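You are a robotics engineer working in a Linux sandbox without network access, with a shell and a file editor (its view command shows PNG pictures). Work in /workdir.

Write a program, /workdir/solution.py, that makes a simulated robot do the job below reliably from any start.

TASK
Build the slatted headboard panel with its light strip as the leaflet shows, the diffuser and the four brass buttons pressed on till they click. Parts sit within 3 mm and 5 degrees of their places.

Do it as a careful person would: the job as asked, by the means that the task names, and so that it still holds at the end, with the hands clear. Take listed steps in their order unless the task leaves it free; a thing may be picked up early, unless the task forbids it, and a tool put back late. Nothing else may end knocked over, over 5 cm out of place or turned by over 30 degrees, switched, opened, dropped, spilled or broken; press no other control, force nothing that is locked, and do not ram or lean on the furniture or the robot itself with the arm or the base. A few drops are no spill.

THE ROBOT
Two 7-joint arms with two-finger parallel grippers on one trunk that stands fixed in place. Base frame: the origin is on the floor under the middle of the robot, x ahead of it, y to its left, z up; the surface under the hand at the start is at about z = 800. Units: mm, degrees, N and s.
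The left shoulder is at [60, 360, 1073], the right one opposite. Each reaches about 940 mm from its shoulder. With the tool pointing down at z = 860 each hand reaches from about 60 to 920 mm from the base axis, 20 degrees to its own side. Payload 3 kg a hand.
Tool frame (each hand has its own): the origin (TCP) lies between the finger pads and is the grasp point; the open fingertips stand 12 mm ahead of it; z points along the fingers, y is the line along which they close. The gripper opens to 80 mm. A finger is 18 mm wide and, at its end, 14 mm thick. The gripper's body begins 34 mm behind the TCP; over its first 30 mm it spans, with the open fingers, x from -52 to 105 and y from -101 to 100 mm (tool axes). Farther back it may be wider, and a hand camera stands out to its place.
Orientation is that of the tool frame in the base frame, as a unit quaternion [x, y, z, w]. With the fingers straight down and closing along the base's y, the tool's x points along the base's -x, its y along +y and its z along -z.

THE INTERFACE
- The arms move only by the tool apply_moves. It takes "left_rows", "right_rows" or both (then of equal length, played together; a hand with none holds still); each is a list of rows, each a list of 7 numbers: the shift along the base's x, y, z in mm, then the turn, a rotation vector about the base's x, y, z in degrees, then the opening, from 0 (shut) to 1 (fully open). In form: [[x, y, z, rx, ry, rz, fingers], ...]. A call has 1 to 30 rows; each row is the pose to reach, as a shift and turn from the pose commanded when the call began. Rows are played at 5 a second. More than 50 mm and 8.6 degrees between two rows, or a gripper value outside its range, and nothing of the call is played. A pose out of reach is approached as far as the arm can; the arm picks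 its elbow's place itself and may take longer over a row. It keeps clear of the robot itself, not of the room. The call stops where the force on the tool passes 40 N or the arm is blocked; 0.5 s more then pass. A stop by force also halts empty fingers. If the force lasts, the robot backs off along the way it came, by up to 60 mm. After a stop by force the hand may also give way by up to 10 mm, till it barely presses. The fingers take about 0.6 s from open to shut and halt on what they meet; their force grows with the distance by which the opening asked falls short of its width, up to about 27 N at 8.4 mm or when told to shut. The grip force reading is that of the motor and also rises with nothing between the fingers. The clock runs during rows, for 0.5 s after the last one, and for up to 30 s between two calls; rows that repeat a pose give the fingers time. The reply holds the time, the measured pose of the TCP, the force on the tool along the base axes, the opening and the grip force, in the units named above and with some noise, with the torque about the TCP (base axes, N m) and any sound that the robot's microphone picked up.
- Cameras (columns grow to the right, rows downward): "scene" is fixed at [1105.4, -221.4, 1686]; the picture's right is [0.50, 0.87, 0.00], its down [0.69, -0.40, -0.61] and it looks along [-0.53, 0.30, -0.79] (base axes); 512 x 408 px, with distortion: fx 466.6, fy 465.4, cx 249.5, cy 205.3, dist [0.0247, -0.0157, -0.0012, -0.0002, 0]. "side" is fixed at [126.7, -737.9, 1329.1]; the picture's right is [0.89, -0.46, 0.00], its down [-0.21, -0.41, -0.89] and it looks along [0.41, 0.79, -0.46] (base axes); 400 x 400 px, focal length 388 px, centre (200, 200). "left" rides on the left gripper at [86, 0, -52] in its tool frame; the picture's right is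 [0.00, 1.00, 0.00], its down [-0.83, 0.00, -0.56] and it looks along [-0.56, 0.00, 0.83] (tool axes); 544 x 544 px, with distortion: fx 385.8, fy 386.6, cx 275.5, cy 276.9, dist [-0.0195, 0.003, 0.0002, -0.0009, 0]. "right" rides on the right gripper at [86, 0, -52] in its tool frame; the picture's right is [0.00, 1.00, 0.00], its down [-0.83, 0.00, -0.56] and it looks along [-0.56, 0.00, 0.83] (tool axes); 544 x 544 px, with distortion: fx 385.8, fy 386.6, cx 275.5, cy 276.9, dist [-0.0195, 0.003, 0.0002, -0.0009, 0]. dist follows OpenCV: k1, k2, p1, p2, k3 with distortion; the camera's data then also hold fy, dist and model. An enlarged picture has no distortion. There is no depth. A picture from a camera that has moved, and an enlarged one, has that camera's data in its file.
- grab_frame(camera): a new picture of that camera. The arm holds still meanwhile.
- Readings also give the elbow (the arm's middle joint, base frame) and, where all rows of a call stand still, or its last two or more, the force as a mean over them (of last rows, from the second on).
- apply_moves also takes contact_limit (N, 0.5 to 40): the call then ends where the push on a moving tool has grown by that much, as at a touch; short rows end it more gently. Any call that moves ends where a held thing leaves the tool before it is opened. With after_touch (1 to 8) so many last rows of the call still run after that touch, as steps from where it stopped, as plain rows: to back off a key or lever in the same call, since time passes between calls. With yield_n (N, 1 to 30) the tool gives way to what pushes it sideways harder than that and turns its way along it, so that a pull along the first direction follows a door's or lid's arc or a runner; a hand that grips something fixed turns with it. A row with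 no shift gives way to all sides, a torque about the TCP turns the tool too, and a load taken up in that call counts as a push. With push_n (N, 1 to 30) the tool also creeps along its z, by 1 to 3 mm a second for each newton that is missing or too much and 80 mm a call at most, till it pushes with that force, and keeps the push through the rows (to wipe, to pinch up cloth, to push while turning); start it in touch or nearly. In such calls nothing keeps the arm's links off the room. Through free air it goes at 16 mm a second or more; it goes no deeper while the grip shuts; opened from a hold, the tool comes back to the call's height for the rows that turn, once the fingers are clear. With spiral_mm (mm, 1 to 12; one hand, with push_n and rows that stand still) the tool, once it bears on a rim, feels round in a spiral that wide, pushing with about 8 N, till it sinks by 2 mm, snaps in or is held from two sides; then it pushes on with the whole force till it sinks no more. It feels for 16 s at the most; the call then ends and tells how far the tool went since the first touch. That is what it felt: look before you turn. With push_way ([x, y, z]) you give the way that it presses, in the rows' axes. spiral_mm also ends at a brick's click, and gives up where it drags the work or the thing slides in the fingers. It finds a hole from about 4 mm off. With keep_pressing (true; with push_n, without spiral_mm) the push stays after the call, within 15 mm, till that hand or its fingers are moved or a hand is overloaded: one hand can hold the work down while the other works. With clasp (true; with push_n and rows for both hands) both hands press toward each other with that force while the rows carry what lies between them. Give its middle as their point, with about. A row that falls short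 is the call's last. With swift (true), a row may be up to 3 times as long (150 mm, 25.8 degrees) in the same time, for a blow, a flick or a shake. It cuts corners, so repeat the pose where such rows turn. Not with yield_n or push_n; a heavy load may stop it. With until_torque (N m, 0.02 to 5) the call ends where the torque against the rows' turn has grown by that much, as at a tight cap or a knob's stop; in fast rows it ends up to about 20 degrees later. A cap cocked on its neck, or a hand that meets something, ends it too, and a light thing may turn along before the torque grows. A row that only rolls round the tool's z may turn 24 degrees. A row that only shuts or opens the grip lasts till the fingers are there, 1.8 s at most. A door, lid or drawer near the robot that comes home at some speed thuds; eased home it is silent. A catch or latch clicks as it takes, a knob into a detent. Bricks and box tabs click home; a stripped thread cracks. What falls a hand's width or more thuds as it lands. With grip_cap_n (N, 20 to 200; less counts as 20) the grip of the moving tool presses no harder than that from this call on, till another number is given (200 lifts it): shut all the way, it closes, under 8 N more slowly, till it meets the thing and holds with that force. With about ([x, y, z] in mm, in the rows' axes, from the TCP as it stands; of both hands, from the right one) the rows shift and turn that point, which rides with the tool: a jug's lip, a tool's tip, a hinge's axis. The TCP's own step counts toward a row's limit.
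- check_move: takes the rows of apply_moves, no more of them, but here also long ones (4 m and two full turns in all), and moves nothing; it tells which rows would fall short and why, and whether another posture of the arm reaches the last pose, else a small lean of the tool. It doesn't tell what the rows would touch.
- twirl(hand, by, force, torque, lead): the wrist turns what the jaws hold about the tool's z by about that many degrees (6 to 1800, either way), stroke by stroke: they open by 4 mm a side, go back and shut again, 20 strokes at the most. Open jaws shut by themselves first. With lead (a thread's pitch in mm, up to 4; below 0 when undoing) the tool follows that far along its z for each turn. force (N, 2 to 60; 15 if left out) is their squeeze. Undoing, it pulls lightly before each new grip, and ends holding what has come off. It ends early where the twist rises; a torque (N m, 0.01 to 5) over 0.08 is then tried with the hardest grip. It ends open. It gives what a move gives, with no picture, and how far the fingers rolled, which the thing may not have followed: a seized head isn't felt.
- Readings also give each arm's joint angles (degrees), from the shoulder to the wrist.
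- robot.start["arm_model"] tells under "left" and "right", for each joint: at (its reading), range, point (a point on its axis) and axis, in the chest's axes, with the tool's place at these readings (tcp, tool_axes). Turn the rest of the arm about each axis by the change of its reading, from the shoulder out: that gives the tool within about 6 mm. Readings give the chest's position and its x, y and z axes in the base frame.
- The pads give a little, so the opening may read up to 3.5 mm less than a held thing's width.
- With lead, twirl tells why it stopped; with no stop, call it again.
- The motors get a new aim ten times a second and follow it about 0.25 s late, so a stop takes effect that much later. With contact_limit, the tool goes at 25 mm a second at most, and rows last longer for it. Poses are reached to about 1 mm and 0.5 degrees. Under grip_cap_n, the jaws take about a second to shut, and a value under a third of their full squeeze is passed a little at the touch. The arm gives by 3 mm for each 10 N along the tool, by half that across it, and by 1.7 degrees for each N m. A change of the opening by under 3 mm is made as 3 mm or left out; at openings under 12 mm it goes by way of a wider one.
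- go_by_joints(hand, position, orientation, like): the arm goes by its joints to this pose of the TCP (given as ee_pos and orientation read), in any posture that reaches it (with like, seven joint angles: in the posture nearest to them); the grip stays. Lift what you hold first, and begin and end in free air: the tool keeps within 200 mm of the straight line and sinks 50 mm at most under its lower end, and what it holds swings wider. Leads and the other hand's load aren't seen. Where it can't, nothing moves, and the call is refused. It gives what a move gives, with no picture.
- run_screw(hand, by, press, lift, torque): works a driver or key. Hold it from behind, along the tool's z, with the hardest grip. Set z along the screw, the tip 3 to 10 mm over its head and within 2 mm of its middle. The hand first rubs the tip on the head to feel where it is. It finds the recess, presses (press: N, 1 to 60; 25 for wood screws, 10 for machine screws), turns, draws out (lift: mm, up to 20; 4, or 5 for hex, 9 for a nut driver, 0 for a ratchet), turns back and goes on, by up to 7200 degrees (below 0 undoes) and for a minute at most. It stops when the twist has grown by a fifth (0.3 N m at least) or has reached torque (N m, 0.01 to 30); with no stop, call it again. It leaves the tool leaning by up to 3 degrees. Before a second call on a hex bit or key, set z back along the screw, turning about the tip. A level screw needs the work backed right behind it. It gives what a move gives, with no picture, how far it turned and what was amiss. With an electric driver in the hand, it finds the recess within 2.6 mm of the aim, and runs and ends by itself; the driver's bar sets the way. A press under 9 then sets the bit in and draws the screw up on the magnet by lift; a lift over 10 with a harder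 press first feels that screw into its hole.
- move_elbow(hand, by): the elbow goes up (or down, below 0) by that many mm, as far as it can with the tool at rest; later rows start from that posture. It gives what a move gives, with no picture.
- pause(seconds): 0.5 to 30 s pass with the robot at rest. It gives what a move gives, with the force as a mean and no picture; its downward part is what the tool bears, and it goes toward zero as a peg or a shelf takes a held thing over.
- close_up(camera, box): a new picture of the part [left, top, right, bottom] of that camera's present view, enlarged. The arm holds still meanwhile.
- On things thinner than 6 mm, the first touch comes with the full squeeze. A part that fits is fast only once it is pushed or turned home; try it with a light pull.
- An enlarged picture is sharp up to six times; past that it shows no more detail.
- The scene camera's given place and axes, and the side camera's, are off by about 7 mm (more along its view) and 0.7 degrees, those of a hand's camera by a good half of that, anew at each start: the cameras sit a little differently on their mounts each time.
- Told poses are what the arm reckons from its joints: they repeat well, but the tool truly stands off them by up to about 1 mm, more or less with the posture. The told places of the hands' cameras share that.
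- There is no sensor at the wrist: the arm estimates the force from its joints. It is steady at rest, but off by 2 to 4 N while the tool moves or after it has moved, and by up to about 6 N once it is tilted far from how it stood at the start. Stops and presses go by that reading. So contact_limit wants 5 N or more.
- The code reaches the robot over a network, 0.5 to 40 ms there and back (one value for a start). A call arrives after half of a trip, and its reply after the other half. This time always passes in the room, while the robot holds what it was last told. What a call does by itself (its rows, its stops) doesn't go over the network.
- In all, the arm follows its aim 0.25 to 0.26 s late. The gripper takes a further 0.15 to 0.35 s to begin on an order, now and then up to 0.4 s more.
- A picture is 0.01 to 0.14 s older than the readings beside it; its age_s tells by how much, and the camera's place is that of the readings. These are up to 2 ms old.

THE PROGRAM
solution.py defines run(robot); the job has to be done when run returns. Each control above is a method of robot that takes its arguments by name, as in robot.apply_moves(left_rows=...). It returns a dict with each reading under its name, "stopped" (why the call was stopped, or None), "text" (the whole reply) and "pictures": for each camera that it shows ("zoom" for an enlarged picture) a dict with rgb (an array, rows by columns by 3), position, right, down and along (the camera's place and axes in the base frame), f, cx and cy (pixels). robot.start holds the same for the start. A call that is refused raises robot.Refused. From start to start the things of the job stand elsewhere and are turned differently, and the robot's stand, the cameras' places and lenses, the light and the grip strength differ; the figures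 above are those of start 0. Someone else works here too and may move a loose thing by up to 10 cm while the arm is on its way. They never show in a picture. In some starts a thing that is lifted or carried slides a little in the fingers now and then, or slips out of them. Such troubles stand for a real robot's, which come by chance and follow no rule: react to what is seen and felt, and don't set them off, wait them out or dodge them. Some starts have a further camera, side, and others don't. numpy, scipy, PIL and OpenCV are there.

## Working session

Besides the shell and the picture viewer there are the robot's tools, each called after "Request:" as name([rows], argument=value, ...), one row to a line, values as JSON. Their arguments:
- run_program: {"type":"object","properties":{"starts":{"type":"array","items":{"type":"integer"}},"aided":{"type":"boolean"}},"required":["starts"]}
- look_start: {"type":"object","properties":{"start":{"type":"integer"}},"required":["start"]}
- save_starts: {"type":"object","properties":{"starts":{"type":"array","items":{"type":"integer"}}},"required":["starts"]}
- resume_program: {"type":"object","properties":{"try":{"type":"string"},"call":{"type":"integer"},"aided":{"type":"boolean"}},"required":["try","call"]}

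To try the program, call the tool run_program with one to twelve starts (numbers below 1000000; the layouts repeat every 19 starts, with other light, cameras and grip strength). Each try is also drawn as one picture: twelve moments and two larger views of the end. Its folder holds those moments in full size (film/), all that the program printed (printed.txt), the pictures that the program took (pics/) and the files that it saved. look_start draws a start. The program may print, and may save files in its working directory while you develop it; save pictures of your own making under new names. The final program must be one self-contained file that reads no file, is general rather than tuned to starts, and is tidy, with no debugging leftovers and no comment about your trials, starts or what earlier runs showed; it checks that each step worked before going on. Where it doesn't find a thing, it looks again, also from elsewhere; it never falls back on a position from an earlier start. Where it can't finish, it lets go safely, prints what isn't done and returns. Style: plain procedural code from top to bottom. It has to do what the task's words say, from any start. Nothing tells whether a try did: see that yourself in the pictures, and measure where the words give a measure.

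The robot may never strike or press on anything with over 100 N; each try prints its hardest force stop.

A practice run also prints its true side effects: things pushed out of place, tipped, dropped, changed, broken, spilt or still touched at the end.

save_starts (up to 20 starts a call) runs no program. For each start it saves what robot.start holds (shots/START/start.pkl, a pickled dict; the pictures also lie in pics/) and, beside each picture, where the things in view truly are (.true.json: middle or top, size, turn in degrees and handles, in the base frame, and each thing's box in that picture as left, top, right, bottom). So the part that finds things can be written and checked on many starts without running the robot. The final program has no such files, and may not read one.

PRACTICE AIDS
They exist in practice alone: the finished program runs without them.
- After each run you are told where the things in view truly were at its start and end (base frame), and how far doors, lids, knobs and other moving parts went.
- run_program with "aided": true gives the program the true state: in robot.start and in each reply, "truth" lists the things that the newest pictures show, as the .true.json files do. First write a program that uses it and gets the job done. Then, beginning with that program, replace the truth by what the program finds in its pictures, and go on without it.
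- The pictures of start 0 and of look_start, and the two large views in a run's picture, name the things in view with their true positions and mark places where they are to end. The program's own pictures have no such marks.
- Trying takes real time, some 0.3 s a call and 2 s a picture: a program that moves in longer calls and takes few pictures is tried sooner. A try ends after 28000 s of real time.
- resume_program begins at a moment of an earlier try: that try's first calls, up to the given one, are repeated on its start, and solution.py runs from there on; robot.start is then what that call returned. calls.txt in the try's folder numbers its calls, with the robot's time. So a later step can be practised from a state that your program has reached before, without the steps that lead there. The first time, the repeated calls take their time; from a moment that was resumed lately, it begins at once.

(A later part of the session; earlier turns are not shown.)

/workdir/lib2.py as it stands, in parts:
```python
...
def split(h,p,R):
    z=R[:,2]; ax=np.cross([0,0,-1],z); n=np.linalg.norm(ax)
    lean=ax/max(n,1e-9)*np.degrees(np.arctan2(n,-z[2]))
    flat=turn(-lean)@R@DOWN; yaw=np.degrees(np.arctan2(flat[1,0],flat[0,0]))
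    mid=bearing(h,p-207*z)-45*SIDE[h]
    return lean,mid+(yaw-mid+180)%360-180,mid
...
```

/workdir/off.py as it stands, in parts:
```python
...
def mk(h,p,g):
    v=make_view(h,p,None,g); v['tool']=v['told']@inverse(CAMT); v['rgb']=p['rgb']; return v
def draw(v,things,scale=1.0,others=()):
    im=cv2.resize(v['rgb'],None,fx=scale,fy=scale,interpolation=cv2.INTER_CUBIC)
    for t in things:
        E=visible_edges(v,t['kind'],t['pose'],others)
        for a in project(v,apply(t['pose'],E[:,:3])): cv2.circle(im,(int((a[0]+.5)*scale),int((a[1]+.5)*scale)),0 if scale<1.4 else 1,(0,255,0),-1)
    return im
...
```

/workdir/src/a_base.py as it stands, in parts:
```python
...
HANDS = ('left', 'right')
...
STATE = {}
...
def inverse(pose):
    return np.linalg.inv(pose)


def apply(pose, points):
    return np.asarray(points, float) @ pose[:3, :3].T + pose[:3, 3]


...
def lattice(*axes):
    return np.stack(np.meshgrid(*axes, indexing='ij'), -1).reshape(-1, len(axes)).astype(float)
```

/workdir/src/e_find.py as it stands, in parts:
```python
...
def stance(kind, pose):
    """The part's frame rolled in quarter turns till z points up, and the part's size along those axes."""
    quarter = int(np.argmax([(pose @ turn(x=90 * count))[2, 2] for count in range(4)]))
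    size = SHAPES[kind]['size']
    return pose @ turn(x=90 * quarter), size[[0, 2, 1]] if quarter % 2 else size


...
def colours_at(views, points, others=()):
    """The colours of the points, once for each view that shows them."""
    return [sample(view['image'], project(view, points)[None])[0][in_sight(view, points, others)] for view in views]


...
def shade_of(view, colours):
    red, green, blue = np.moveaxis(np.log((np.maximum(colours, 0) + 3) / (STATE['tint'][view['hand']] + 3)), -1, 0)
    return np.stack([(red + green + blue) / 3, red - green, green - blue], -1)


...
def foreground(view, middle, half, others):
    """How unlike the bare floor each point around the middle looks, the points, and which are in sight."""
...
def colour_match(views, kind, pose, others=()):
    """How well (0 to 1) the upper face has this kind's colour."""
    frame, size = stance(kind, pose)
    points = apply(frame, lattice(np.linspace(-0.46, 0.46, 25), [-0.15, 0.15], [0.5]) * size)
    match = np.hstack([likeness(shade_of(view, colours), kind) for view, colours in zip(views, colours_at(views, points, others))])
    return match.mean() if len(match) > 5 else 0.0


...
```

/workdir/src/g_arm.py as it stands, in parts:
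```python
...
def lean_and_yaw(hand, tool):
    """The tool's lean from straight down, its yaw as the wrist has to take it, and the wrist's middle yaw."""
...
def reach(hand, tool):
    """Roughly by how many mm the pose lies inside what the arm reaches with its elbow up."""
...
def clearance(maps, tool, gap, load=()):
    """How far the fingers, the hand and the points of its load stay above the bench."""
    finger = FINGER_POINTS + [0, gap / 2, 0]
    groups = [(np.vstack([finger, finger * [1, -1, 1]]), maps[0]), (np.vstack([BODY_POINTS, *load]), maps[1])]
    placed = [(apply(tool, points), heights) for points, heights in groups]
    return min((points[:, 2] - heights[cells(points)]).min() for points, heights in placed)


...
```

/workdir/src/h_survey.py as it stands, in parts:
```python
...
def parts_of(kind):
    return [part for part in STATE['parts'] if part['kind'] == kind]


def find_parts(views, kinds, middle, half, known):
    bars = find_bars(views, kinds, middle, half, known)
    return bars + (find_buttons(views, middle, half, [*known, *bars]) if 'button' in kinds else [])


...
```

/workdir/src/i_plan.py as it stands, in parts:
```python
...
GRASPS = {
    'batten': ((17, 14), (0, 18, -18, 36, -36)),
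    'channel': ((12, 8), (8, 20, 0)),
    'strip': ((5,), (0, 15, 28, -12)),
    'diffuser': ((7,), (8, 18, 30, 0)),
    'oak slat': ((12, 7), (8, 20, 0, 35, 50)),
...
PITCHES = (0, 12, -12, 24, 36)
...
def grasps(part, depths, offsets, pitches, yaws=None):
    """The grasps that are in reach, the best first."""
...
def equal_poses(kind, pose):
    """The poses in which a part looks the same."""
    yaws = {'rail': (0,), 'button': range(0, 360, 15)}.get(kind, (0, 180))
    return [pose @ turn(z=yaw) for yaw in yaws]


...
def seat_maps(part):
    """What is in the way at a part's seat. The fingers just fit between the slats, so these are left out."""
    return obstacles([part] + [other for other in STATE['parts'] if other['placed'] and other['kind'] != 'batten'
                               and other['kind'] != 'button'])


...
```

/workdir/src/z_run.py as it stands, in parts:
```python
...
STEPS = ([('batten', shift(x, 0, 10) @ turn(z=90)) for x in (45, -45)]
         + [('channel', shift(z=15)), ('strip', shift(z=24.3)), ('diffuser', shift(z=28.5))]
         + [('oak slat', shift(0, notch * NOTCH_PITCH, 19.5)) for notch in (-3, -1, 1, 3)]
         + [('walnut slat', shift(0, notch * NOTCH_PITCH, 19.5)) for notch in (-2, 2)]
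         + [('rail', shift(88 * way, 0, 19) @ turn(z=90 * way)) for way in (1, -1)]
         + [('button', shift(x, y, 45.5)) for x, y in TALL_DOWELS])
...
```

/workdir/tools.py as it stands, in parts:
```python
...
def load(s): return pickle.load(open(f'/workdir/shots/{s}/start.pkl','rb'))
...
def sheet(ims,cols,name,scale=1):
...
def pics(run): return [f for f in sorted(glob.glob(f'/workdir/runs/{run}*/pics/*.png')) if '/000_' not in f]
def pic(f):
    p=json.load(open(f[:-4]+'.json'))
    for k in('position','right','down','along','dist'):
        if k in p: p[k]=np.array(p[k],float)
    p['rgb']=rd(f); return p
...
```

```bash
cd /workdir; cat src/i_plan.py src/j_handle.py src/k_seat.py src/z_run.py dbg.py build.py
```

```text
# ---------------------------------------------------------------- choosing a grasp
# For each kind: how deep the fingers reach down its sides, and how far from its middle toward the
# camera they take it (so that the camera sees an end or a hole); the better choices come first.

GRASPS = {
    'batten': ((17, 14), (0, 18, -18, 36, -36)),
    'channel': ((12, 8), (8, 20, 0)),
    'strip': ((5,), (0, 15, 28, -12)),
    'diffuser': ((7,), (8, 18, 30, 0)),
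    'oak slat': ((12, 7), (8, 20, 0, 35, 50)),
    'walnut slat': ((12, 7), (8, 20, 0, 35, 50)),
    'rail': ((8,), (42,)),
    'button': ((11, 8), (0,)),
}
PITCHES = (0, 12, -12, 24, 36)
SPARE_SPOTS = lattice((-165, -100, -30, 40), (0, -120, 120, -230, 230, -300, 300, -370, 370), (0, 90))


def grasp_frame(part):
    """The part's frame with z upward and y across the jaws, and its size along those axes."""
    if part['kind'] == 'button' and tilt_of(part['pose']) > 20:
        axis = part['pose'][:3, 2]
        return shift(*part['pose'][:3, 3]) @ turn(z=heading(axis)), np.array([15, 18, 15 + 3 * length(axis[:2])])
    return stance(part['kind'], part['pose'])


def grasp_pose(frame, size, yaw, offset, depth, pitch):
    """With a pitch above 0 the camera's side of the hand is raised."""
    tip = 12 * np.cos(np.radians(pitch)) + 9 * abs(np.sin(np.radians(pitch)))
    return frame @ turn(z=yaw) @ shift(-offset, 0, size[2] / 2 + tip - depth) @ turn(y=pitch) @ DOWN


def grasps(part, depths, offsets, pitches, yaws=None):
    """The grasps that are in reach, the best first."""
    frame, size = grasp_frame(part)
    maps, found = obstacles([part]), []
    if yaws is None:
        yaws = range(0, 360, 15) if part['kind'] == 'button' else (0, 180)
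    for yaw, offset, depth, pitch in lattice(yaws, offsets, depths, pitches):
        tool = grasp_pose(frame, size, yaw, offset, depth, pitch)
        margins = {hand: min(reach(hand, tool), reach(hand, shift(z=45) @ tool)) for hand in HANDS}
        if max(margins.values()) < 10:
            continue
        rooms = [(min(clearance(maps, tool, size[1] + play), 2), play) for play in (16, 9, 4)]
        room, play = max(rooms, key=lambda pair: pair[0] + pair[1] / 40)
        cost = (12 * (2 - room) + (16 - play) / 2 + 2 * offsets.index(offset) + 8 * depths.index(depth)
                + abs(pitch - pitches[0]) / 2)
        found += [{'hand': hand, 'tool': tool, 'opening': size[1] + play, 'room': room, 'hold': inverse(tool) @ part['pose'],
                   'cost': cost + max(0, 50 - margin) / 4 + 6 * (hand != STATE['hand'])}
                  for hand, margin in margins.items() if margin >= 10]
    return sorted(found, key=lambda grasp: grasp['cost'])


def equal_poses(kind, pose):
    """The poses in which a part looks the same."""
    yaws = {'rail': (0,), 'button': range(0, 360, 15)}.get(kind, (0, 180))
    return [pose @ turn(z=yaw) for yaw in yaws]


def best_goal(hand, hold, goals, width, maps):
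    """Of these poses for a held part, the one that suits the arm best, and its cost; None where none will do."""
    best, best_cost, yaw_now = None, np.inf, lean_and_yaw(hand, STATE['aim'][hand])[1]
    for goal in goals:
        tool = goal @ inverse(hold)
        margin = min(reach(hand, tool), reach(hand, shift(z=50) @ tool))
        _, yaw, middle = lean_and_yaw(hand, tool)
        cost = max(0, 50 - margin) / 4 + abs(yaw - middle) / 60 + abs(yaw - yaw_now) / 200
        if margin >= 10 and cost < best_cost and clearance(maps, tool, width + 4) > -0.5:
            best, best_cost = goal, cost
    return best, best_cost


def seat_maps(part):
    """What is in the way at a part's seat. The fingers just fit between the slats, so these are left out."""
    return obstacles([part] + [other for other in STATE['parts'] if other['placed'] and other['kind'] != 'batten'
                               and other['kind'] != 'button'])


def plan_carry(options, goals, width, maps):
    """The cheapest of these grasps with which the part can be brought to one of the goals."""
    best = None
    for grasp in options:
        if best and grasp['cost'] >= best['cost']:
            break
        goal, cost = best_goal(grasp['hand'], grasp['hold'], goals, width, maps)
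        if goal is not None and (best is None or grasp['cost'] + cost < best['cost']):
            best = {**grasp, 'goal': goal, 'cost': grasp['cost'] + cost}
    return best


def plan_seating(part, seat):
    """A clear grasp with which one hand brings the part straight to its seat, or None."""
    kind = part['kind']
    options = [grasp for grasp in grasps(part, *GRASPS[kind], PITCHES) if grasp['room'] > 0]
    return plan_carry(options, equal_poses(kind, seat), SHAPES[kind]['size'][1], seat_maps(part))


def spare_places(part, size, seat):
    """Level poses on free patches of the board, from where the part can be seated; the nearest first."""
    heights = obstacles([part])[1]
    around = lattice(np.arange(-size[0] / 2 - 14, size[0] / 2 + 15, 4), np.arange(-size[1] / 2 - 22, size[1] / 2 + 23, 4), [0])
    sole = lattice([-0.45, 0.45], [-1, 1], [0]) * size
    distances = length(SPARE_SPOTS[:, :2] - seat[:2, 3]) + 0.5 * length(SPARE_SPOTS[:, :2] - part['pose'][:2, 3])
    for x, y, yaw in SPARE_SPOTS[np.argsort(distances)]:
        place = shift(x, y, BOARD_LEVEL + size[2] / 2) @ turn(z=yaw)
        if heights[cells(apply(place, around))].max() < BOARD_LEVEL + 1 and off_board(apply(place, sole)).max() < -8:
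            kept, part['pose'] = part['pose'], place
            plan = plan_seating(part, seat)
            part['pose'] = kept
            if plan and plan['cost'] < 25:
                yield place


# ---------------------------------------------------------------- picking and setting down

def edge_views(kind, views):
    return [brass_view(view) for view in views] if kind == 'button' else views


def neighbours(part):
    return STATE['fixed'][:1] + STATE['leaflet'] + [other for other in STATE['parts'] if other is not part]


def along_frame(part, give):
    """A spread of shifts and turns along the part's upright frame, in the part's own axes."""
    turning = (inverse(part['pose']) @ grasp_frame(part)[0])[:3, :3]
    return np.sqrt(np.kron(np.eye(2), turning ** 2) @ np.square(give))


def is_held(hand, width):
    return width - 4 < reading(hand, 'finger_gap') < width + 2.5


def lift_off(hand, height=40):
    move(hand, [shift(z=height) @ STATE['aim'][hand]])


def let_go(hand, width, play=8):
    set_fingers(hand, width + play)
    lift_off(hand)


def pick(part, grasp):
    """Checks from just above that the part still lies there, and lifts it. Returns whether it is in the hand."""
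    hand, kind, width = grasp['hand'], part['kind'], grasp_frame(part)[1][1]
    take_turn(hand)
    STATE['opening'][hand] = 60
    if not travel(hand, shift(z=38) @ grasp['tool']):
        return False
    views, others = edge_views(kind, [snap(hand)]), neighbours(part)
    round_part = kind == 'button'
    give = along_frame(part, (1.5, 1.5, 0.3, 0, 0, 0) if round_part else (1.5, 1.5, 0.4, 0.5, 0.3, 0.7))
    pose = fit_pose(views, kind, part['pose'], give, others)
    values = support(views, kind, pose, others)[0]
    dbg('pick', kind, hand, 'cost', grasp['cost'], 'room', grasp['room'], 'open', grasp['opening'], 'hold', grasp['hold'][:3, 3], 'fix', (inverse(part['pose']) @ pose)[:3, 3], apart(pose, part['pose'])[1], 'support', values.mean(), len(values))  #DBG
    if values.sum() < 0.5 * len(values) or (not round_part and colour_match(views, kind, pose, others) < 0.3):
        return False
    part['pose'], tool = pose, pose @ inverse(grasp['hold'])
    STATE['opening'][hand] = grasp['opening']
    move(hand, [shift(z=20) @ tool])
    if not move(hand, [tool], 5, contact_limit=10) and apart(tool_pose(hand), tool)[0] > 2:
        lift_off(hand)
        return False
    part['hold'] = inverse(tool_pose(hand)) @ pose
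    part['hold'][1, 3] = 0
    set_fingers(hand, 0)
    dbg('  gap', reading(hand, 'finger_gap'))  #DBG
    if not is_held(hand, width):
        set_fingers(hand, grasp['opening'])
        lift_off(hand)
        return False
    part['width'] = width
    move(hand, [shift(z=12) @ STATE['aim'][hand], shift(z=45) @ STATE['aim'][hand]], 12)
    return still_held(hand, part)


def still_held(hand, part):
    """Keeps track of a carried part; one that has slipped out is looked for under the hand."""
    part['pose'] = tool_pose(hand) @ part['hold']
    if is_held(hand, part['width']):
        return True
    dbg('LOST', part['kind'], part['pose'][:3, 3], reading(hand, 'finger_gap'))  #DBG
    STATE['last seen'][part['kind']] = part['pose'][:2, 3]
    forget(part)
    let_go(hand, part['width'], 20)
    return False


def measure_hold(hand, part):
    """Looks how the part sits in the fingers. Returns the view, or None where it can't be made out."""
    kind, view = part['kind'], snap(hand)
    views, part['pose'] = edge_views(kind, [view]), view['tool'] @ part['hold']
    turning = abs(part['hold'][1, :3])

    def spread(slide, nod, slack):
        return np.r_[slide * (1 - turning) + slack * turning, nod * turning + slack * (1 - turning)]

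    pose, best = None, 0.55
    for slide, nod in ((1.2, 1), (5, 5), (9, 10)):
        trial = search_pose(views, kind, part['pose'], spread(slide, nod, 0.3))
        trial = fit_pose(views, kind, trial, spread(1.2, 1, 0.4) * (1, 1, 1, 1, 1, kind != 'button'))
        values, lengthwise = support(views, kind, trial)
        merit = clarity(views, kind, trial) if lengthwise.any() and kind != 'button' else values.sum() / (len(values) + 2)
        if merit > best:
            pose, best = trial, merit + 0.05
        if best > 0.85:
            break
    if pose is None:
        dbg('  hold not seen', merit)  #DBG
        return None
    change = inverse(part['pose']) @ pose
    dbg('  hold change', change[:3, 3], turn_vector(change), 'merit', best - 0.05, slide)  #DBG
    part['pose'], part['hold'] = pose, inverse(view['tool']) @ pose
    return view


def carry(hand, part, goal):
    """Brings the held part to this pose in free air. Returns whether it is there."""
    arrived = travel(hand, goal @ inverse(part['hold']), part)
    return still_held(hand, part) and arrived


def lower(hand, part, goal, force=9):
    """Lowers the held part till it bears. Returns how high above the goal it stays."""
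    move(hand, [shift(z=-2) @ goal @ inverse(part['hold'])], 2.5, contact_limit=force)
    part['pose'] = tool_pose(hand) @ part['hold']
    dbg('  lowered', (part['pose'] - goal)[:3, 3], reading(hand, 'force'), STATE['reply']['stopped'])  #DBG
    return part['pose'][2, 3] - goal[2, 3]


def set_down(hand, part, goal):
    """Sets the held part down on the board."""
    if carry(hand, part, shift(z=35) @ goal):
        measure_hold(hand, part)
        move(hand, [shift(z=6) @ goal @ inverse(part['hold'])], 15)
    elif not is_held(hand, part['width']):
        return
    lower(hand, part, shift(*part['pose'][:2, 3] - goal[:2, 3]) @ goal, 7)
    let_go(hand, part['width'], 12)


def put_aside(hand, part, seat):
    """Sets the held part down on a free patch of the board, whichever side is up."""
    frame, size = grasp_frame(part)
    maps = obstacles([part])
    for place in spare_places(part, SHAPES[part['kind']]['size'], seat):
        level = shift(*place[:2, 3], BOARD_LEVEL + size[2] / 2) @ turn(z=heading(place[:, 0]))
        goals = [level @ turn(z=yaw) @ inverse(frame) @ part['pose'] for yaw in (0, 180)]
        goal = best_goal(hand, part['hold'], goals, part['width'], maps)[0]
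        if goal is not None:
            return set_down(hand, part, goal)
    return set_down(hand, part, resting_pose(maps[0], frame, size) @ inverse(frame) @ part['pose'])


# ---------------------------------------------------------------- seating the parts
# For each kind: how far above its seat it first meets what takes it.

ENTRY = {'batten': 14, 'channel': 14, 'strip': 5, 'diffuser': 6, 'oak slat': 14, 'walnut slat': 14, 'rail': 48, 'button': 10}
CLICKING = ('diffuser', 'button')


def hover(hand, part, pose):
    """Brings the held part to this pose as exactly as the arm can."""
    tool = pose @ inverse(part['hold'])
    for _ in range(4):
        move(hand, [tool], 15)
        miss = (tool_pose(hand) @ part['hold'] - pose)[:2, 3]
        if length(miss) < 0.35:
            break
        move(hand, [shift(z=1.5) @ tool])
    dbg('  hover miss', miss, _)  #DBG


def seat_part(hand, part, seat):
    """Puts the held part into its seat and lets go. Returns whether it was let go there."""
    kind = part['kind']
    if not carry(hand, part, shift(z=ENTRY[kind] + 22) @ seat):
        return False
    view = measure_hold(hand, part)
    dbg_local(view, part)  #DBG
    if view is None:
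        return False
    hover(hand, part, shift(z=ENTRY[kind] + 2) @ seat)
    height = lower(hand, part, seat)
    let_go(hand, part['width'], 3.5)
    return True


def press(point, heading_of_part, force=34):
    """Presses on the point with shut fingers. Returns the height at which it stands afterwards."""
    maps = obstacles()
    options = [(hand, shift(*point) @ turn(z=heading_of_part + yaw) @ shift(z=12) @ DOWN) for hand in HANDS for yaw in range(0, 360, 90)]
    options = [(hand, tool) for hand, tool in options if reach(hand, tool) > 10 and clearance(maps, shift(z=4) @ tool, 0) > 0]
    hand, tool = min(options, key=lambda option: 200 * (option[0] != STATE['hand']) + apart(option[1], STATE['aim'][option[0]])[1])
    take_turn(hand)
    STATE['opening'][hand] = 0
    travel(hand, shift(z=25) @ tool)
    move(hand, [shift(z=6) @ tool])
    for limit in (8, 16, 24, 34):  #DBG
        move(hand, [shift(z=-16) @ tool], 2, contact_limit=limit)  #DBG
        dbg('  press', limit, tool_pose(hand)[2, 3] - 12 - point[2], reading(hand, 'force'), STATE['clicks'])  #DBG
    lift_off(hand)


def check_seated(part, seat):
    """Looks at a part that was put into its seat. Returns whether it sits there."""
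    kind = part['kind']
    distance = max(0.9 * SHAPES[kind]['size'][0] + 60, 150)
    views = edge_views(kind, look(STATE['hand'], seat[:3, 3], [(distance, -40, 28), (distance, 40, 28)]))
    others = neighbours(part)
    pose = fit_pose(views, kind, seat, (1.5, 1, 2.5, 2, 1, 0.5), others)
    part['pose'], part['clarity'] = pose, clarity(views, kind, pose, others)
    dbg('  seated', kind, (pose - seat)[:3, 3], turn_vector(pose @ inverse(seat)), part['clarity'])  #DBG
    return apart(pose, seat)[0] < 2


def install(kind, seat):
    for attempt in range(3):
        part = locate(kind, seat)
        if part is None:
            return False
        plan = plan_seating(part, seat)
        if plan is None:
            dbg('NO PLAN', kind)  #DBG
            return False
        if pick(part, plan) and seat_part(plan['hand'], part, plan['goal']):
            if kind in CLICKING:
                part['pose'] = plan['goal']
                press(seat[:3, 3] + [0, 0, SHAPES[kind]['size'][2] / 2], 0)
            part['placed'] = True
            return check_seated(part, plan['goal'])
        if is_held(plan['hand'], 20) or is_held(plan['hand'], 32) or is_held(plan['hand'], 12):
            put_aside(plan['hand'], part, seat)
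    return False


# ---------------------------------------------------------------- the job, in the leaflet's order

STEPS = ([('batten', shift(x, 0, 10) @ turn(z=90)) for x in (45, -45)]
         + [('channel', shift(z=15)), ('strip', shift(z=24.3)), ('diffuser', shift(z=28.5))]
         + [('oak slat', shift(0, notch * NOTCH_PITCH, 19.5)) for notch in (-3, -1, 1, 3)]
         + [('walnut slat', shift(0, notch * NOTCH_PITCH, 19.5)) for notch in (-2, 2)]
         + [('rail', shift(88 * way, 0, 19) @ turn(z=90 * way)) for way in (1, -1)]
         + [('button', shift(x, y, 45.5)) for x, y in TALL_DOWELS])


def begin(robot):
    STATE.update({'robot': robot, 'reply': robot.start, 'hand': 'left', 'clicks': 0, 'tint': {}, 'last seen': {},
                  'fixed': [], 'leaflet': [], 'parts': [], 'clutter': np.full(MAP_CELLS, TABLE_LEVEL, np.float32),
                  'frame': {hand: np.eye(4) for hand in HANDS}, 'mount': {hand: np.eye(4) for hand in HANDS},
                  'opening': {hand: 80 for hand in HANDS}})
    STATE['aim'] = {hand: tool_pose(hand) for hand in HANDS}


def run(robot):
    begin(robot)
    first = dbg_resume()  #DBG
    if first is None:  #DBG
        survey()  #DBG
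    for index, (kind, seat) in enumerate(STEPS):
        if index < (first or 0): continue  #DBG
        if dbg_checkpoint(index): return  #DBG
        install(kind, seat)
    for hand in HANDS:
        park(hand)


# ---- development aids
import pickle, base64, zlib, time
np.set_printoptions(precision=2, suppress=True, linewidth=220)
def dbg(*a):
    print('[%d]' % CALLS[0], *[round(float(x), 2) if isinstance(x, (float, np.floating)) else x for x in a], flush=True)
CALLS = [0]
def dbg_reply(hand, options):
    t = STATE['reply']['text']
    extra = [l for l in t.split('\n') if any(w in l.lower() for w in ('sound', 'click', 'thud', 'heard'))]
    if extra: dbg('  SOUND', extra)
def dbg_part(tag, p):
    dbg(tag, p['kind'], p['pose'][:3, 3].round(1), 'yaw %.1f tilt %.1f clarity %.2f' % (heading(p['pose'][:, 0]), tilt_of(p['pose']), p['clarity']))
def dbg_parts(tag):
    dbg(tag, ' '.join('%s(%d,%d|%.2f)' % (p['kind'][:3], *p['pose'][:2, 3], p['clarity']) for p in STATE['parts'] if not p['placed']))
def dbg_local(view, part):
    pass
class Counting:
    def __init__(s, r): s.r = r; s.start = r.start; s.Refused = r.Refused
    def __getattr__(s, n):
        f = getattr(s.r, n)
        def g(**k):
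            CALLS[0] += 1
            return f(**k)
        return g
def dbg_checkpoint(index):
    d = {k: v for k, v in STATE.items() if k not in ('robot', 'dbg')}
    d['reply'] = {k: v for k, v in d['reply'].items() if k not in ('pictures', 'truth')}
    open('state_%02d.z' % index, 'wb').write(zlib.compress(pickle.dumps((CALLS[0], index, d))))
    dbg('==== step', index, STEPS[index][0] if index < len(STEPS) else 'end', 'cpu %.0f' % time.process_time())
    return index >= OPT.get('stop', 99)
def dbg_resume():
    STATE['robot'] = Counting(STATE['robot'])
    if 'state' not in OPT: return None
    CALLS[0], index, d = pickle.loads(zlib.decompress(base64.b64decode(OPT['state'])))
    STATE.update(d)
    return index
"""build.py [final] [stop=N] [resume=RUN:STEP] [extra=FILE] [key=value]"""
import sys,glob,base64,pickle,zlib
src=''.join(open(f).read() for f in sorted(glob.glob('/workdir/src/[a-z]_*.py')))
opt=dict(a.split('=') for a in sys.argv[1:] if '=' in a)
if 'final' in sys.argv: src=''.join(l for l in src.splitlines(True) if not l.rstrip().endswith('#DBG'))
else:
    O={k:eval(v) for k,v in opt.items() if k not in('resume','extra')}
    if 'resume' in opt:
        run,step=opt['resume'].split(':'); f=glob.glob(f'/workdir/runs/{run}*/state_{int(step):02d}.z')[0]
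        b=open(f,'rb').read(); O['state']=base64.b64encode(b).decode(); print('resume',f.split('/')[3],'call',pickle.loads(zlib.decompress(b))[0])
    src+=open('/workdir/dbg.py').read()+'OPT = %r\n'%O
    if 'extra' in opt: src+=open(opt['extra']).read()
open('/workdir/solution.py','w').write(src); compile(src,'solution.py','exec')
```

```bash
cd /workdir; tail -c +9000 runs/010_start40/printed.txt | grep -v '\] scan ' | cut -c1-260; ls runs/010_start40 runs/010_start40/film
```

```text
ing left the tool; the commanded pose is now the measured one [1.7, 1.1, 15.9, 141.9, -1.7, 36.4, 87.5] 117.28
[306] LOST walnut slat [ 35.99 193.76  87.56] 0.0
[312] inspect walnut slat [-158.1  275.     2.4] yaw 90.0 tilt 0.3 clarity 0.92
[315] pick walnut slat right cost 7.48 room 2 open 36.0 hold [-8.   0.  13.5] fix [ 0.07 -0.37 -0.19] 0.19 support 0.84 76
[318]   gap 19.2
[321]   hold change [-0.08  0.68 -0.3 ] [-0.23  0.12  0.18] merit 0.76 9
[322]   hover miss [-0.11  0.3 ] 0
[323]   lowered [ 0.15 -0.22 -0.86] [-0.5, -0.6, 2.3] None
[329]   seated walnut slat [ 0.47  0.34 -2.79] [ 0.23 -2.59  0.52] 0.8
[329] ==== step 10 walnut slat cpu 123
[338] inspect walnut slat [ 42.5 237.4   2.5] yaw 80.3 tilt 1.3 clarity 0.91
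[340] pick walnut slat left cost 1.4 room 2 open 36.0 hold [-8.   0.  13.5] fix [-0.24 -0.06 -0.33] 0.2 support 0.9 75
[343]   gap 19.2
[346]   hold change [-0.54 -0.62 -2.66] [ 0.05 -0.7  -0.07] merit 0.82 1.2
[347]   hover miss [-0.3   0.03] 0
[348]   lowered [ 0.53  0.28 -1.11] [3.0, -1.6, 1.3] None
[354]   seated walnut slat [ 0.55  1.14 -1.17] [ 1.54 -1.91 -0.29] 0.64
[354] ==== step 11 rail cpu 129
[358] inspect rail [ -28.  -310.2    7.3] yaw -0.0 tilt 0.1 clarity 0.91
[360] pick rail left cost 5.68 room 2 open 48.0 hold [-42.   0.  23.] fix [ 0.38 -0.08 -0.47] 0.12 support 0.94 97
[363]   gap 31.6
[366]   hold change [ 0.07 -0.11  0.14] [-0.07 -0.05 -0.11] merit 0.79 9
[367]   hover miss [-0.3   0.13] 0
[368]   lowered [0.42 0.17 3.95] [0.6, -0.5, 0.5] stopped in row 22 (left hand): the force on the tool changed by as much as was asked; the commanded pose now lies on the row's line, as far along as the tool got
[374]   seated rail [ 0.67 -0.28  4.61] [-1.48  2.14  0.01] 0.95
[374] ==== step 12 rail cpu 149
[379] inspect rail [ -28.6 -371.7    7.8] yaw -0.0 tilt 1.0 clarity 0.95
[381] pick rail right cost 0.28 room 2 open 48.0 hold [-42.   0.  23.] fix [-0.28 -0.55 -0.32] 0.39 support 0.94 118
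[384]   gap 31.6
[385] SHORT right [  13. -372.   75.] 0.14 0.13 stopped in row 5 (right hand): the held thing left the tool; the commanded pose is now the measured one [41.7, -1.6, -39.6, 149.7, -0.6, 31.6, -177.4] 81.23
[385] LOST rail [ -28.71 -372.23   52.69] 0.0
[395] inspect rail [ -26.9 -371.5    7.5] yaw -0.8 tilt 0.8 clarity 0.95
[397] pick rail right cost 0.28 room 2 open 48.0 hold [-42.   0.  23.] fix [-0.43 -0.47 -0.28] 0.13 support 0.93 116
[400]   gap 31.6
[401] SHORT right [  15. -373.   75.] 0.38 0.15 stopped in row 5 (right hand): the held thing left the tool; the commanded pose is now the measured one [87.2, -13.5, -88.1, 148.7, -23.3, 34.0, -160.5] 83.06
[401] LOST rail [ -27.16 -372.24   51.62] 21.6
[411] inspect rail [ -24.7 -369.3    7.8] yaw -1.6 tilt 0.9 clarity 0.96
[413] pick rail right cost 0.28 room 2 open 48.0 hold [-42.   0.  23.] fix [-0.53 -0.38 -0.35] 0.34 support 0.93 116
[416]   gap 31.6
[419]   hold change [-1.2   0.71  0.23] [-0.36  0.04  0.06] merit 0.75 9
[420]   hover miss [0.28 0.04] 0
[421]   lowered [0.26 0.64 0.62] [-1.4, -1.9, 6.6] None
[427]   seated rail [0.29 0.27 0.92] [-0.06 -1.42 -0.06] 0.96
[427] ==== step 13 button cpu 196
[431] inspect button [  12.8 -416.    -3.5] yaw 0.0 tilt 0.4 clarity 0.87
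[433] pick button right cost 0.72 room 2 open 34.0 hold [0.  0.  8.5] fix [-0.67  0.5  -0.13] 0.0 support 0.87 49
[436]   gap 17.0
[439]   hold change [0.   0.97 0.59] [ 5.7   3.05 -0.1 ] merit 0.84 9
[440]   hover miss [ 0.06 -0.11] 0
[441]   lowered [0.26 0.49 2.93] [-0.6, 0.3, 4.0] stopped in row 7 (right hand): the force on the tool changed by as much as was asked; the commanded pose now lies on the row's line, as far along as the tool got
[447]   press 8 1.51 [1.3, -2.0, 2.4] 0
[448]   SOUND ['heard: snap']
[448]   press 16 0.31 [1.9, -2.3, 2.9] 0
[449]   press 24 0.31 [0.1, -0.3, 3.4] 0
[450]   press 34 0.31 [0.7, -0.6, 3.0] 0
[455]   seated button [ 0.5  -0.06  2.07] [ 0.9  -0.97 -0.02] 0.77
[455] ==== step 14 button cpu 200
[459] inspect button [ 163.5 -320.   -16.6] yaw -0.0 tilt 0.3 clarity 0.87
[461] pick button right cost 16.6 room 2 open 34.0 hold [-2.73 -0.   12.82] fix [-2.11 -0.34  0.07] 0.0 support 0.92 49
[464]   gap 16.7
[467] SHORT right [-93. 110.  90.] 75.43 11.06 None [163.7, -70.1, -91.7, 112.9, -76.0, 90.8, -21.2] 168.54
[469] SHORT right [-165.  120.   43.] 141.3 62.53 None [163.9, -70.1, -91.7, 113.1, -76.2, 90.7, -22.3] 90.98
[470]   lowered [-0.94  0.57 43.36] [-0.2, -0.5, 1.1] stopped in row 23 (right hand): the force on the tool changed by as much as was asked; the commanded pose now lies on the row's line, as far along as the tool got
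[480] inspect button [  87.2 -419.2   -3.1] yaw 0.0 tilt 0.6 clarity 0.87
[482] pick button right cost 0.77 room 2 open 34.0 hold [ 0.  -0.   8.5] fix [-0.7   0.06 -0.17] 0.0 support 0.88 49
[485]   gap 17.0
[488] SHORT right [-93. 110.  86.] 32.47 1.65 None [163.6, -75.2, -91.9, 114.9, -77.4, 82.0, -9.1] 129.81
[490] SHORT right [-165.  120.   39.] 101.67 27.87 None [163.7, -78.5, -90.4, 114.8, -79.9, 84.8, -9.0] 105.91
[491]   lowered [ 1.67 -0.99 50.94] [0.8, -0.8, 1.3] stopped in row 14 (right hand): the force on the tool changed by as much as was asked; the commanded pose now lies on the row's line, as far along as the tool got
[495] SHORT right [-82.  88. 144.] 40.36 22.2 None [163.7, -75.9, -89.3, 113.8, -76.8, 85.1, -14.3] 156.64
[497] SHORT right [-73.  82. 144.] 4.38 11.52 None [163.6, -68.7, -89.2, 111.0, -68.3, 83.6, 62.7] 156.64
[501] inspect button [-104.9 -486.9  -15.8] yaw -0.0 tilt 0.5 clarity 0.82
[503] pick button right cost 6.43 room 2 open 34.0 hold [ 0.  -0.   8.5] fix [-1.42  0.61 -0.06] 0.0 support 0.83 49
[506]   gap 17.0
[509]   hold change [0.29 0.62 0.92] [4.12 5.19 0.19] merit 0.86 5
[517]   hover miss [-0.3   0.36] 3
[518]   SOUND ['heard: snap']
[518]   lowered [0.34 0.41 1.27] [1.0, -1.2, -1.2] stopped in row 8 (right hand): the force on the tool changed by as much as was asked; the commanded pose now lies on the row's line, as far along as the tool got
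[523]   press 8 -0.0 [-0.1, -0.7, 1.8] 0
[524]   press 16 -0.0 [0.5, -0.1, 1.5] 0
[525]   press 24 -0.0 [-0.3, -1.6, 1.2] 0
[526]   press 34 -0.0 [-1.7, -3.6, 5.5] 0
[531]   seated button [ 0.8  -0.16  1.66] [1.16 0.04 0.05] 0.73
[531] ==== step 15 button cpu 211
[585] ==== step 16 button cpu 227
[613] SHORT left [283. 395. 145.] 22.48 5.1 stopped in row 7 (left hand): the force on the tool passed its limit at 40 N (the readings are from after the stop); the commanded pose is now the measured one [-9.6, 23.8, 3.4, 103.3, 4.2, 40.4, -23.4] 102.37
[615] SHORT left [281. 380. 145.] 6.71 0.63 None [-5.1, 24.8, 1.0, 104.7, 3.6, 32.8, -8.7] 97.0
[617] SHORT left [-151.  609.  356.] 6.8 0.91 None [-25.6, -32.0, -16.2, 133.4, -9.6, 78.1, -17.1] 221.95
runs/010_start40:
calls.txt
film
film.png
pics
printed.txt
solution.py
state_00.z
state_01.z
state_02.z
state_03.z
state_04.z
state_05.z
state_06.z
state_07.z
state_08.z
state_09.z
state_10.z
state_11.z
state_12.z
state_13.z
state_14.z
state_15.z
state_16.z

runs/010_start40/film:
00_0s.png
01_25s.png
02_117s.png
03_153s.png
04_213s.png
05_266s.png
06_386s.png
07_479s.png
08_674s.png
09_851s.png
10_1108s.png
11_1228s.png
```

View /workdir/runs/010_start40/film.png

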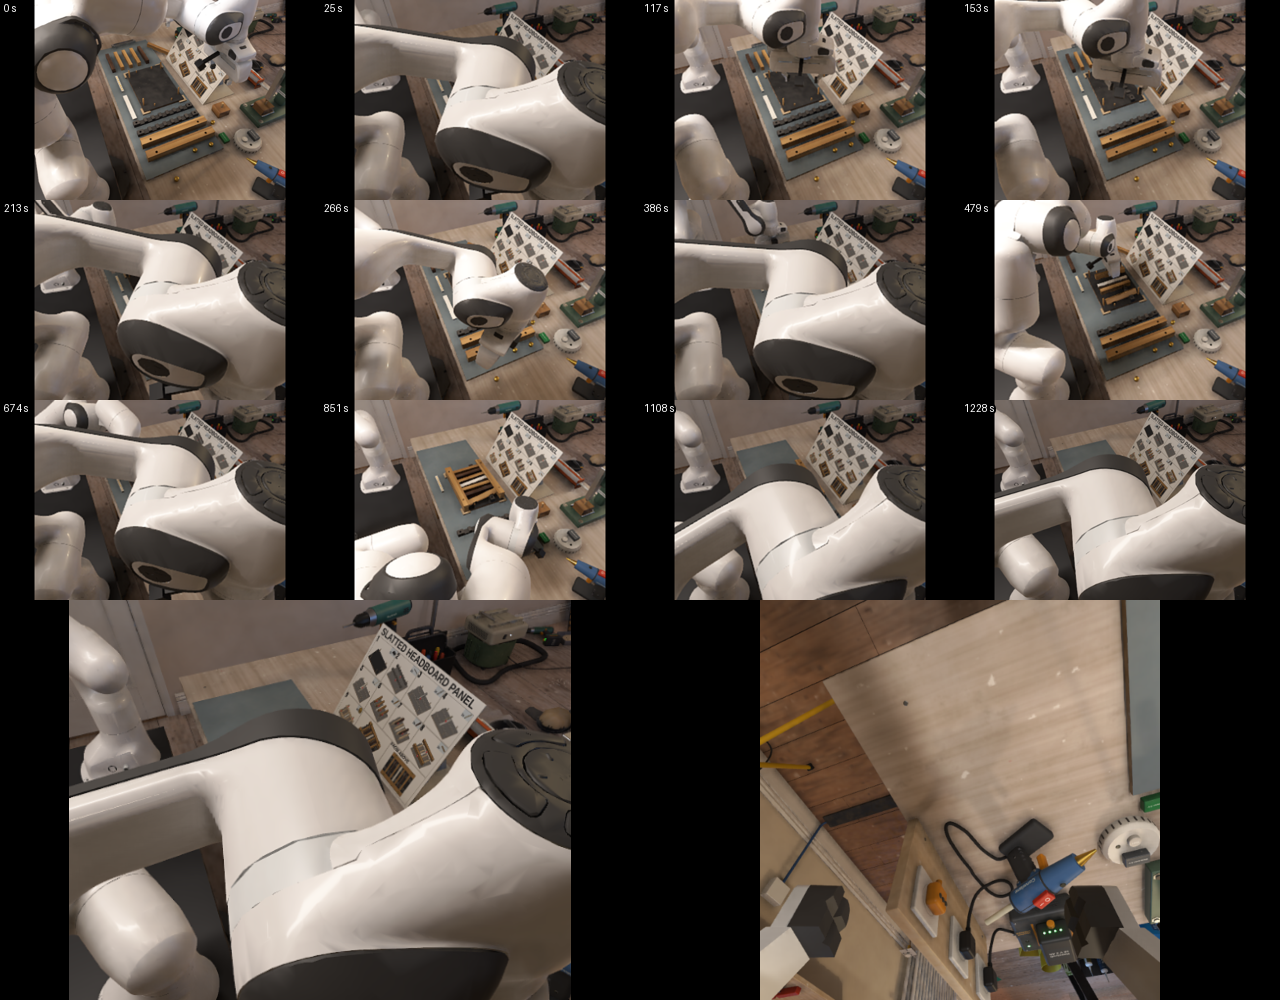

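```bash
cd /workdir; cat tools.py off.py; head -5 runs/010_start40/calls.txt | cut -c1-300; ls runs/010_start40/pics | wc -l;  ls runs/010_start40/pics | head -30
```

```text
import pickle, json, numpy as np, cv2, glob
from PIL import Image
def load(s): return pickle.load(open(f'/workdir/shots/{s}/start.pkl','rb'))
def truth(s):
    out={}
    for f in glob.glob(f'/workdir/shots/{s}/pics/*.true.json'):
        for t in json.load(open(f))['things']:
            out[(t['name'],tuple(t['centre']))]=t
    return sorted(out.values(),key=lambda t:(t['name'],t['centre']))
def sheet(ims,cols,name,scale=1):
    ims=[cv2.resize(i,None,fx=scale,fy=scale,interpolation=cv2.INTER_CUBIC) if scale!=1 else i for i in ims]
    h=max(i.shape[0] for i in ims); w=max(i.shape[1] for i in ims)
    rows=(len(ims)+cols-1)//cols
    S=np.zeros((rows*h,cols*w,3),np.uint8)
    for k,i in enumerate(ims):
        if i.ndim==2: i=np.dstack([i]*3)
        S[(k//cols)*h:(k//cols)*h+i.shape[0],(k%cols)*w:(k%cols)*w+i.shape[1]]=i
    Image.fromarray(S).save(name)
def rd(f): return np.array(Image.open(f).convert('RGB'))
def pics(run): return [f for f in sorted(glob.glob(f'/workdir/runs/{run}*/pics/*.png')) if '/000_' not in f]
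def pic(f):
    p=json.load(open(f[:-4]+'.json'))
    for k in('position','right','down','along','dist'):
        if k in p: p[k]=np.array(p[k],float)
    p['rgb']=rd(f); return p
def survey(l):
    return pickle.load(open(glob.glob(f'/workdir/runs/00[789]_start{l+19}/survey.pkl')[0],'rb'))
import glob,time
from tools import *
for f in sorted(glob.glob('/workdir/src/[a-z]_*.py')): exec(compile(open(f).read(),f,'exec'))
np.set_printoptions(precision=2,suppress=True,linewidth=200)
CAMT=shift(86,0,-52); CAMT[:3,:3]=np.array([[0,1,0],[-0.8268,0,-0.5625],[-0.5625,0,0.8268]]).T
def mk(h,p,g):
    v=make_view(h,p,None,g); v['tool']=v['told']@inverse(CAMT); v['rgb']=p['rgb']; return v
def draw(v,things,scale=1.0,others=()):
    im=cv2.resize(v['rgb'],None,fx=scale,fy=scale,interpolation=cv2.INTER_CUBIC)
    for t in things:
        E=visible_edges(v,t['kind'],t['pose'],others)
        for a in project(v,apply(t['pose'],E[:,:3])): cv2.circle(im,(int((a[0]+.5)*scale),int((a[1]+.5)*scale)),0 if scale<1.4 else 1,(0,255,0),-1)
    return im
KIND={'notched batten':'batten','oak capping rail':'rail','walnut slat':'walnut slat','oak slat':'oak slat','aluminium light channel':'channel','light strip':'strip','opal diffuser':'diffuser','brass cover button':'button'}
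import os
CAL=pickle.load(open('/workdir/v/cal.pkl','rb')) if os.path.exists('/workdir/v/cal.pkl') else None
def setup(l):
    S=survey(l); STATE['mount'],P=CAL[l]; STATE['frame']={h:inverse(P[h]) for h in HANDS}
    STATE['tint']={h:board_colour(views(S,'cal',h)) for h in HANDS}; STATE['parts']=[]; STATE['fixed']=[make_thing(k,np.eye(4)) for k in('panel','jig')]
    return S
def views(S,tag,h=None): return [mk(hh,p,g) for t,hh,p,g in S['log'] if t==tag and h in(None,hh)]
def compare(S,th):
    c=[(length(np.array(t['centre'])-S['C']-th['pose'][:3,3]),i) for i,t in enumerate(S['T']) if KIND[t['name']]==th['kind']]
    d,i=min(c); t=S['T'][i]
    return i,d,th['pose'][:3,3]-(np.array(t['centre'])-S['C']),tilt_of(th['pose']),t['tilt']
1 1.6 s apply_moves
2 2.9 s apply_moves
3 6.1 s apply_moves
4 7.8 s apply_moves
5 7.8 s grab_frame
408
000_left.json
000_left.png
000_right.json
000_right.png
000_scene.json
000_scene.png
000_side.json
000_side.png
006_left.json
006_left.png
008_left.json
008_left.png
011_left.json
011_left.png
013_left.json
013_left.png
016_left.json
016_left.png
018_left.json
018_left.png
021_left.json
021_left.png
023_left.json
023_left.png
027_right.json
027_right.png
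030_right.json
030_right.png
032_right.json
032_right.png
```

```bash
cd /workdir; cat >> off.py <<'EOF'
import zlib
def dbg(*a): print(*a)
def dbg_part(*a): pass
def dbg_parts(*a): pass
def restore(run,step):
    f=glob.glob(f'/workdir/runs/{run}*/state_{int(step):02d}.z')[0]
    c,i,d=pickle.loads(zlib.decompress(open(f,'rb').read())); STATE.clear(); STATE.update(d); return c
def rview(run,n,gap=80):
    f=glob.glob(f'/workdir/runs/{run}*/pics/{n:03d}_*.png')[0]
    return mk(f[:-4].split('_')[-1],pic(f),gap)
def rnums(run): return [int(f.split('/')[-1].split('_')[0]) for f in pics(run)]
EOF
cat > d1.py <<'EOF'
from off import *
print(restore('010',1))
for p in STATE['parts']: print(p['kind'],p['pose'][:3,3],p['placed'])
part=[p for p in parts_of('batten') if not p['placed']][0]
G=grasps(part,*GRASPS['batten'],PITCHES)
for g in G[:8]: print(g['hand'],g['room'],g['cost'],g['opening'],g['hold'][:3,3], lean_and_yaw(g['hand'],g['tool']))
maps=seat_maps(part)
for g in G[:4]:
  for goal in equal_poses('batten',STEPS[1][1]):
    tool=goal@inverse(g['hold']); print(reach(g['hand'],tool),clearance(maps,tool,26))
print(rnums('010')[:70])
import pickle
am=load(0)['arm_model']
for h in HANDS: print([(j['at'],j['range']) for j in am[h]['joints']] if 'joints' in am[h] else am[h])
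EOF
export OMP_NUM_THREADS=1 OPENBLAS_NUM_THREADS=1; python d1.py
```

```text
58
oak slat [-55.79 274.98   1.63] False
oak slat [-107.67  274.95    1.53] False
walnut slat [ 46.07 275.09   1.28] False
oak slat [160.9  302.25  -3.65] False
oak slat [ -5.05 275.     1.44] False
channel [-26.51 449.56  -2.94] False
walnut slat [-158.61  275.04    1.82] False
diffuser [-158.85  -87.73   -7.84] False
rail [ -28.58 -371.92    6.96] False
rail [ -28.62 -309.88    6.8 ] False
batten [ -28.66 -253.05   -1.59] False
button [-106.44 -486.47  -18.66] False
button [  86.7  -418.6    -5.56] False
button [ 164.44 -319.65  -17.14] False
button [  13.12 -416.74   -7.52] False
strip [-158.11   88.     -5.82] False
batten [45.22 -0.18 10.55] True
right -4.26963974518236 86.73567694218832 31.0 [0. 0. 8.] (array([-0.22, -0.07, -0.  ]), np.float64(-0.07873512036786678), np.float64(64.3924689652657))
right -4.26963974518236 86.73567694218832 31.0 [0. 0. 8.] (array([-0.22, -0.07, -0.  ]), np.float64(179.92126487963213), np.float64(64.3924689652657))
right -4.261209621280102 88.63451545536122 31.0 [-18.   0.   8.] (array([-0.22, -0.07, -0.  ]), np.float64(179.92126487963213), np.float64(63.59768208154368))
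right -4.278067961735985 88.83681554083182 31.0 [-18.   0.   8.] (array([-0.22, -0.07, -0.  ]), np.float64(-0.07873512036786678), np.float64(65.25492886033918))
right -4.261209621280106 90.63451545536127 31.0 [18.  0.  8.] (array([-0.22, -0.07, -0.  ]), np.float64(-0.07873512036786678), np.float64(63.59768208154368))
right -4.278067961735982 90.83681554083178 31.0 [18.  0.  8.] (array([-0.22, -0.07, -0.  ]), np.float64(179.92126487963213), np.float64(65.25492886033918))
right -4.2527814047264805 92.53337685671777 31.0 [-36.   0.   8.] (array([-0.22, -0.07, -0.  ]), np.float64(179.92126487963208), np.float64(62.86317682042491))
left -4.26963974518236 92.73567694218832 31.0 [0. 0. 8.] (array([-0.22, -0.07, -0.  ]), np.float64(-0.0787351203678952), np.float64(-101.02984421847904))
90.98985332193116 5.9999999999999964
-56.789229067246055 5.9999999999999964
-56.789229067246055 5.9999999999999964
90.98985332193116 5.9999999999999964
-52.92073087222661 5.9999999999999964
87.71650098622794 5.9999999999999964
87.716500986228 5.9999999999999964
-52.92073087222661 5.9999999999999964
[6, 8, 11, 13, 16, 18, 21, 23, 27, 30, 32, 35, 37, 40, 42, 45, 47, 50, 52, 55, 62, 69, 71, 73, 76, 80, 82, 85, 92, 105, 107, 109, 112, 114, 116, 119, 121, 124, 127, 129, 131, 134, 136, 139, 142, 145, 147, 151, 153, 155, 157, 161, 163, 165, 167, 169, 172, 174, 176, 179, 182, 184, 186, 189, 196, 213, 215, 217, 219, 222]
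{'at': [3.95, -4.81, 1.65, 117.89, 0.16, 66.93, 5.44], 'range': [[-164.0, 164.0], [-99.0, 99.0], [-164.0, 164.0], [6.0, 174.0], [-164.0, 164.0], [-33.0, 179.0], [-209.0, 119.0]], 'point': [[60.0, 360.0, 0.0], [60.0, 360.0, 0.0], [33.5, 361.8, 314.9], [115.4, 353.8, 321.8], [499.1, 316.4, 247.1], [499.1, 316.4, 247.1], [586.7, 307.9, 140.1]], 'axis': [[0.0, 0.0, -1.0], [0.0688, 0.9976, 0.0], [0.0837, -0.0058, -0.9965], [0.0974, 0.9952, 0.0024], [-0.9157, 0.0887, 0.3921], [0.0963, 0.9954, -0.0002], [0.0003, 0.0001, 1.0]], 'slides': [False, False, False, False, False, False, False], 'tcp': [586.7, 307.9, 40.1], 'tool_axes': [[-1.0, 0.0016, 0.0003], [0.0016, 1.0, -0.0001], [-0.0003, -0.0001, -1.0]]}
{'at': [6.74, 4.35, 4.9, 111.42, -0.4, 64.24, 11.83], 'range': [[-164.0, 164.0], [-99.0, 99.0], [-164.0, 164.0], [6.0, 174.0], [-164.0, 164.0], [-33.0, 179.0], [-209.0, 119.0]], 'point': [[60.0, -360.0, 0.0], [60.0, -360.0, 0.0], [83.8, -357.2, 315.1], [164.4, -340.6, 308.9], [538.1, -263.1, 216.3], [538.1, -263.1, 216.3], [624.3, -245.1, 109.3]], 'axis': [[0.0, 0.0, 1.0], [-0.1173, 0.9931, 0.0], [0.0754, 0.0089, 0.9971], [-0.2015, 0.9795, 0.0065], [0.8816, 0.1842, -0.4345], [-0.2044, 0.9789, 0.0003], [0.0001, 0.0003, -1.0]], 'slides': [False, False, False, False, False, False, False], 'tcp': [624.3, -245.0, 9.3], 'tool_axes': [[-1.0, 0.0006, -0.0001], [0.0006, 1.0, 0.0003], [0.0001, 0.0003, -1.0]]}
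```

```bash
cd /workdir; cat > d1.py <<'EOF'
from off import *
print(restore('010',3))
part=parts_of('strip')[0]
V=[rview('010',n) for n in (112,114)]
place=part['pose'][:3,3]
others=[o for o in STATE['parts'] if o is not part]
F=find_parts(V,['strip'],place,165,others)
print([(f['pose'][:3,3],f['clarity'],f['colour']) for f in F])
print([(f['pose'][:3,3],f['clarity'],f['colour']) for f in STATE['dbg']])
ims=[draw(v,[part]) for v in V]
for v in V:
    odd,pts,seen=foreground(v,place,165,others); ims.append(cv2.resize((odd*255).astype(np.uint8),(544,544)))
    fr,size=stance('strip',part['pose'])
    P=apply(fr, lattice(np.linspace(-0.46, 0.46, 25), [-0.15, 0.15], [0.5]) * size)
    print(shade_of(v,colours_at([v],P)[0])[::4], colour_match([v],'strip',part['pose']))
sheet(ims,2,'v/a.png')
print(STATE['tint'])
EOF
export OMP_NUM_THREADS=1 OPENBLAS_NUM_THREADS=1; python d1.py; sed -n 88,98p runs/010_start40/calls.txt
```

```text
89
[]
[(array([-157.96,   88.04,   -5.62]), np.float64(0.7206219121582902), np.float32(0.46238294))]
[[ 0.45  0.1   0.08]
 [ 0.12  0.23  0.64]
 [-0.03  0.29  1.2 ]
 [ 0.48  0.1   0.07]
 [ 0.08  0.25  0.79]
 [-0.01  0.27  0.95]
 [ 0.34  0.11  0.08]
 [-0.09  0.28  0.95]
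 [-0.13  0.29  0.9 ]
 [ 0.15  0.13  0.1 ]
 [-0.32  0.34  1.28]
 [-0.13  0.27  0.79]
 [ 0.22  0.12  0.11]] 0.3823978
[[0.34 0.21 0.54]
 [0.57 0.09 0.06]
 [0.32 0.2  0.51]
 [0.35 0.2  0.52]
 [0.6  0.1  0.06]] 0.7148319
{'left': array([103.68, 105.38, 102.73], dtype=float32), 'right': array([115.85, 113.73, 107.79], dtype=float32)}
88 196.4 s apply_moves
89 196.4 s grab_frame
90 198.6 s apply_moves
91 198.6 s grab_frame
92 201.7 s apply_moves
93 201.7 s grab_frame
94 205.2 s apply_moves
95 205.2 s grab_frame
96 208.5 s apply_moves
97 208.5 s grab_frame
98 212.7 s apply_moves
```

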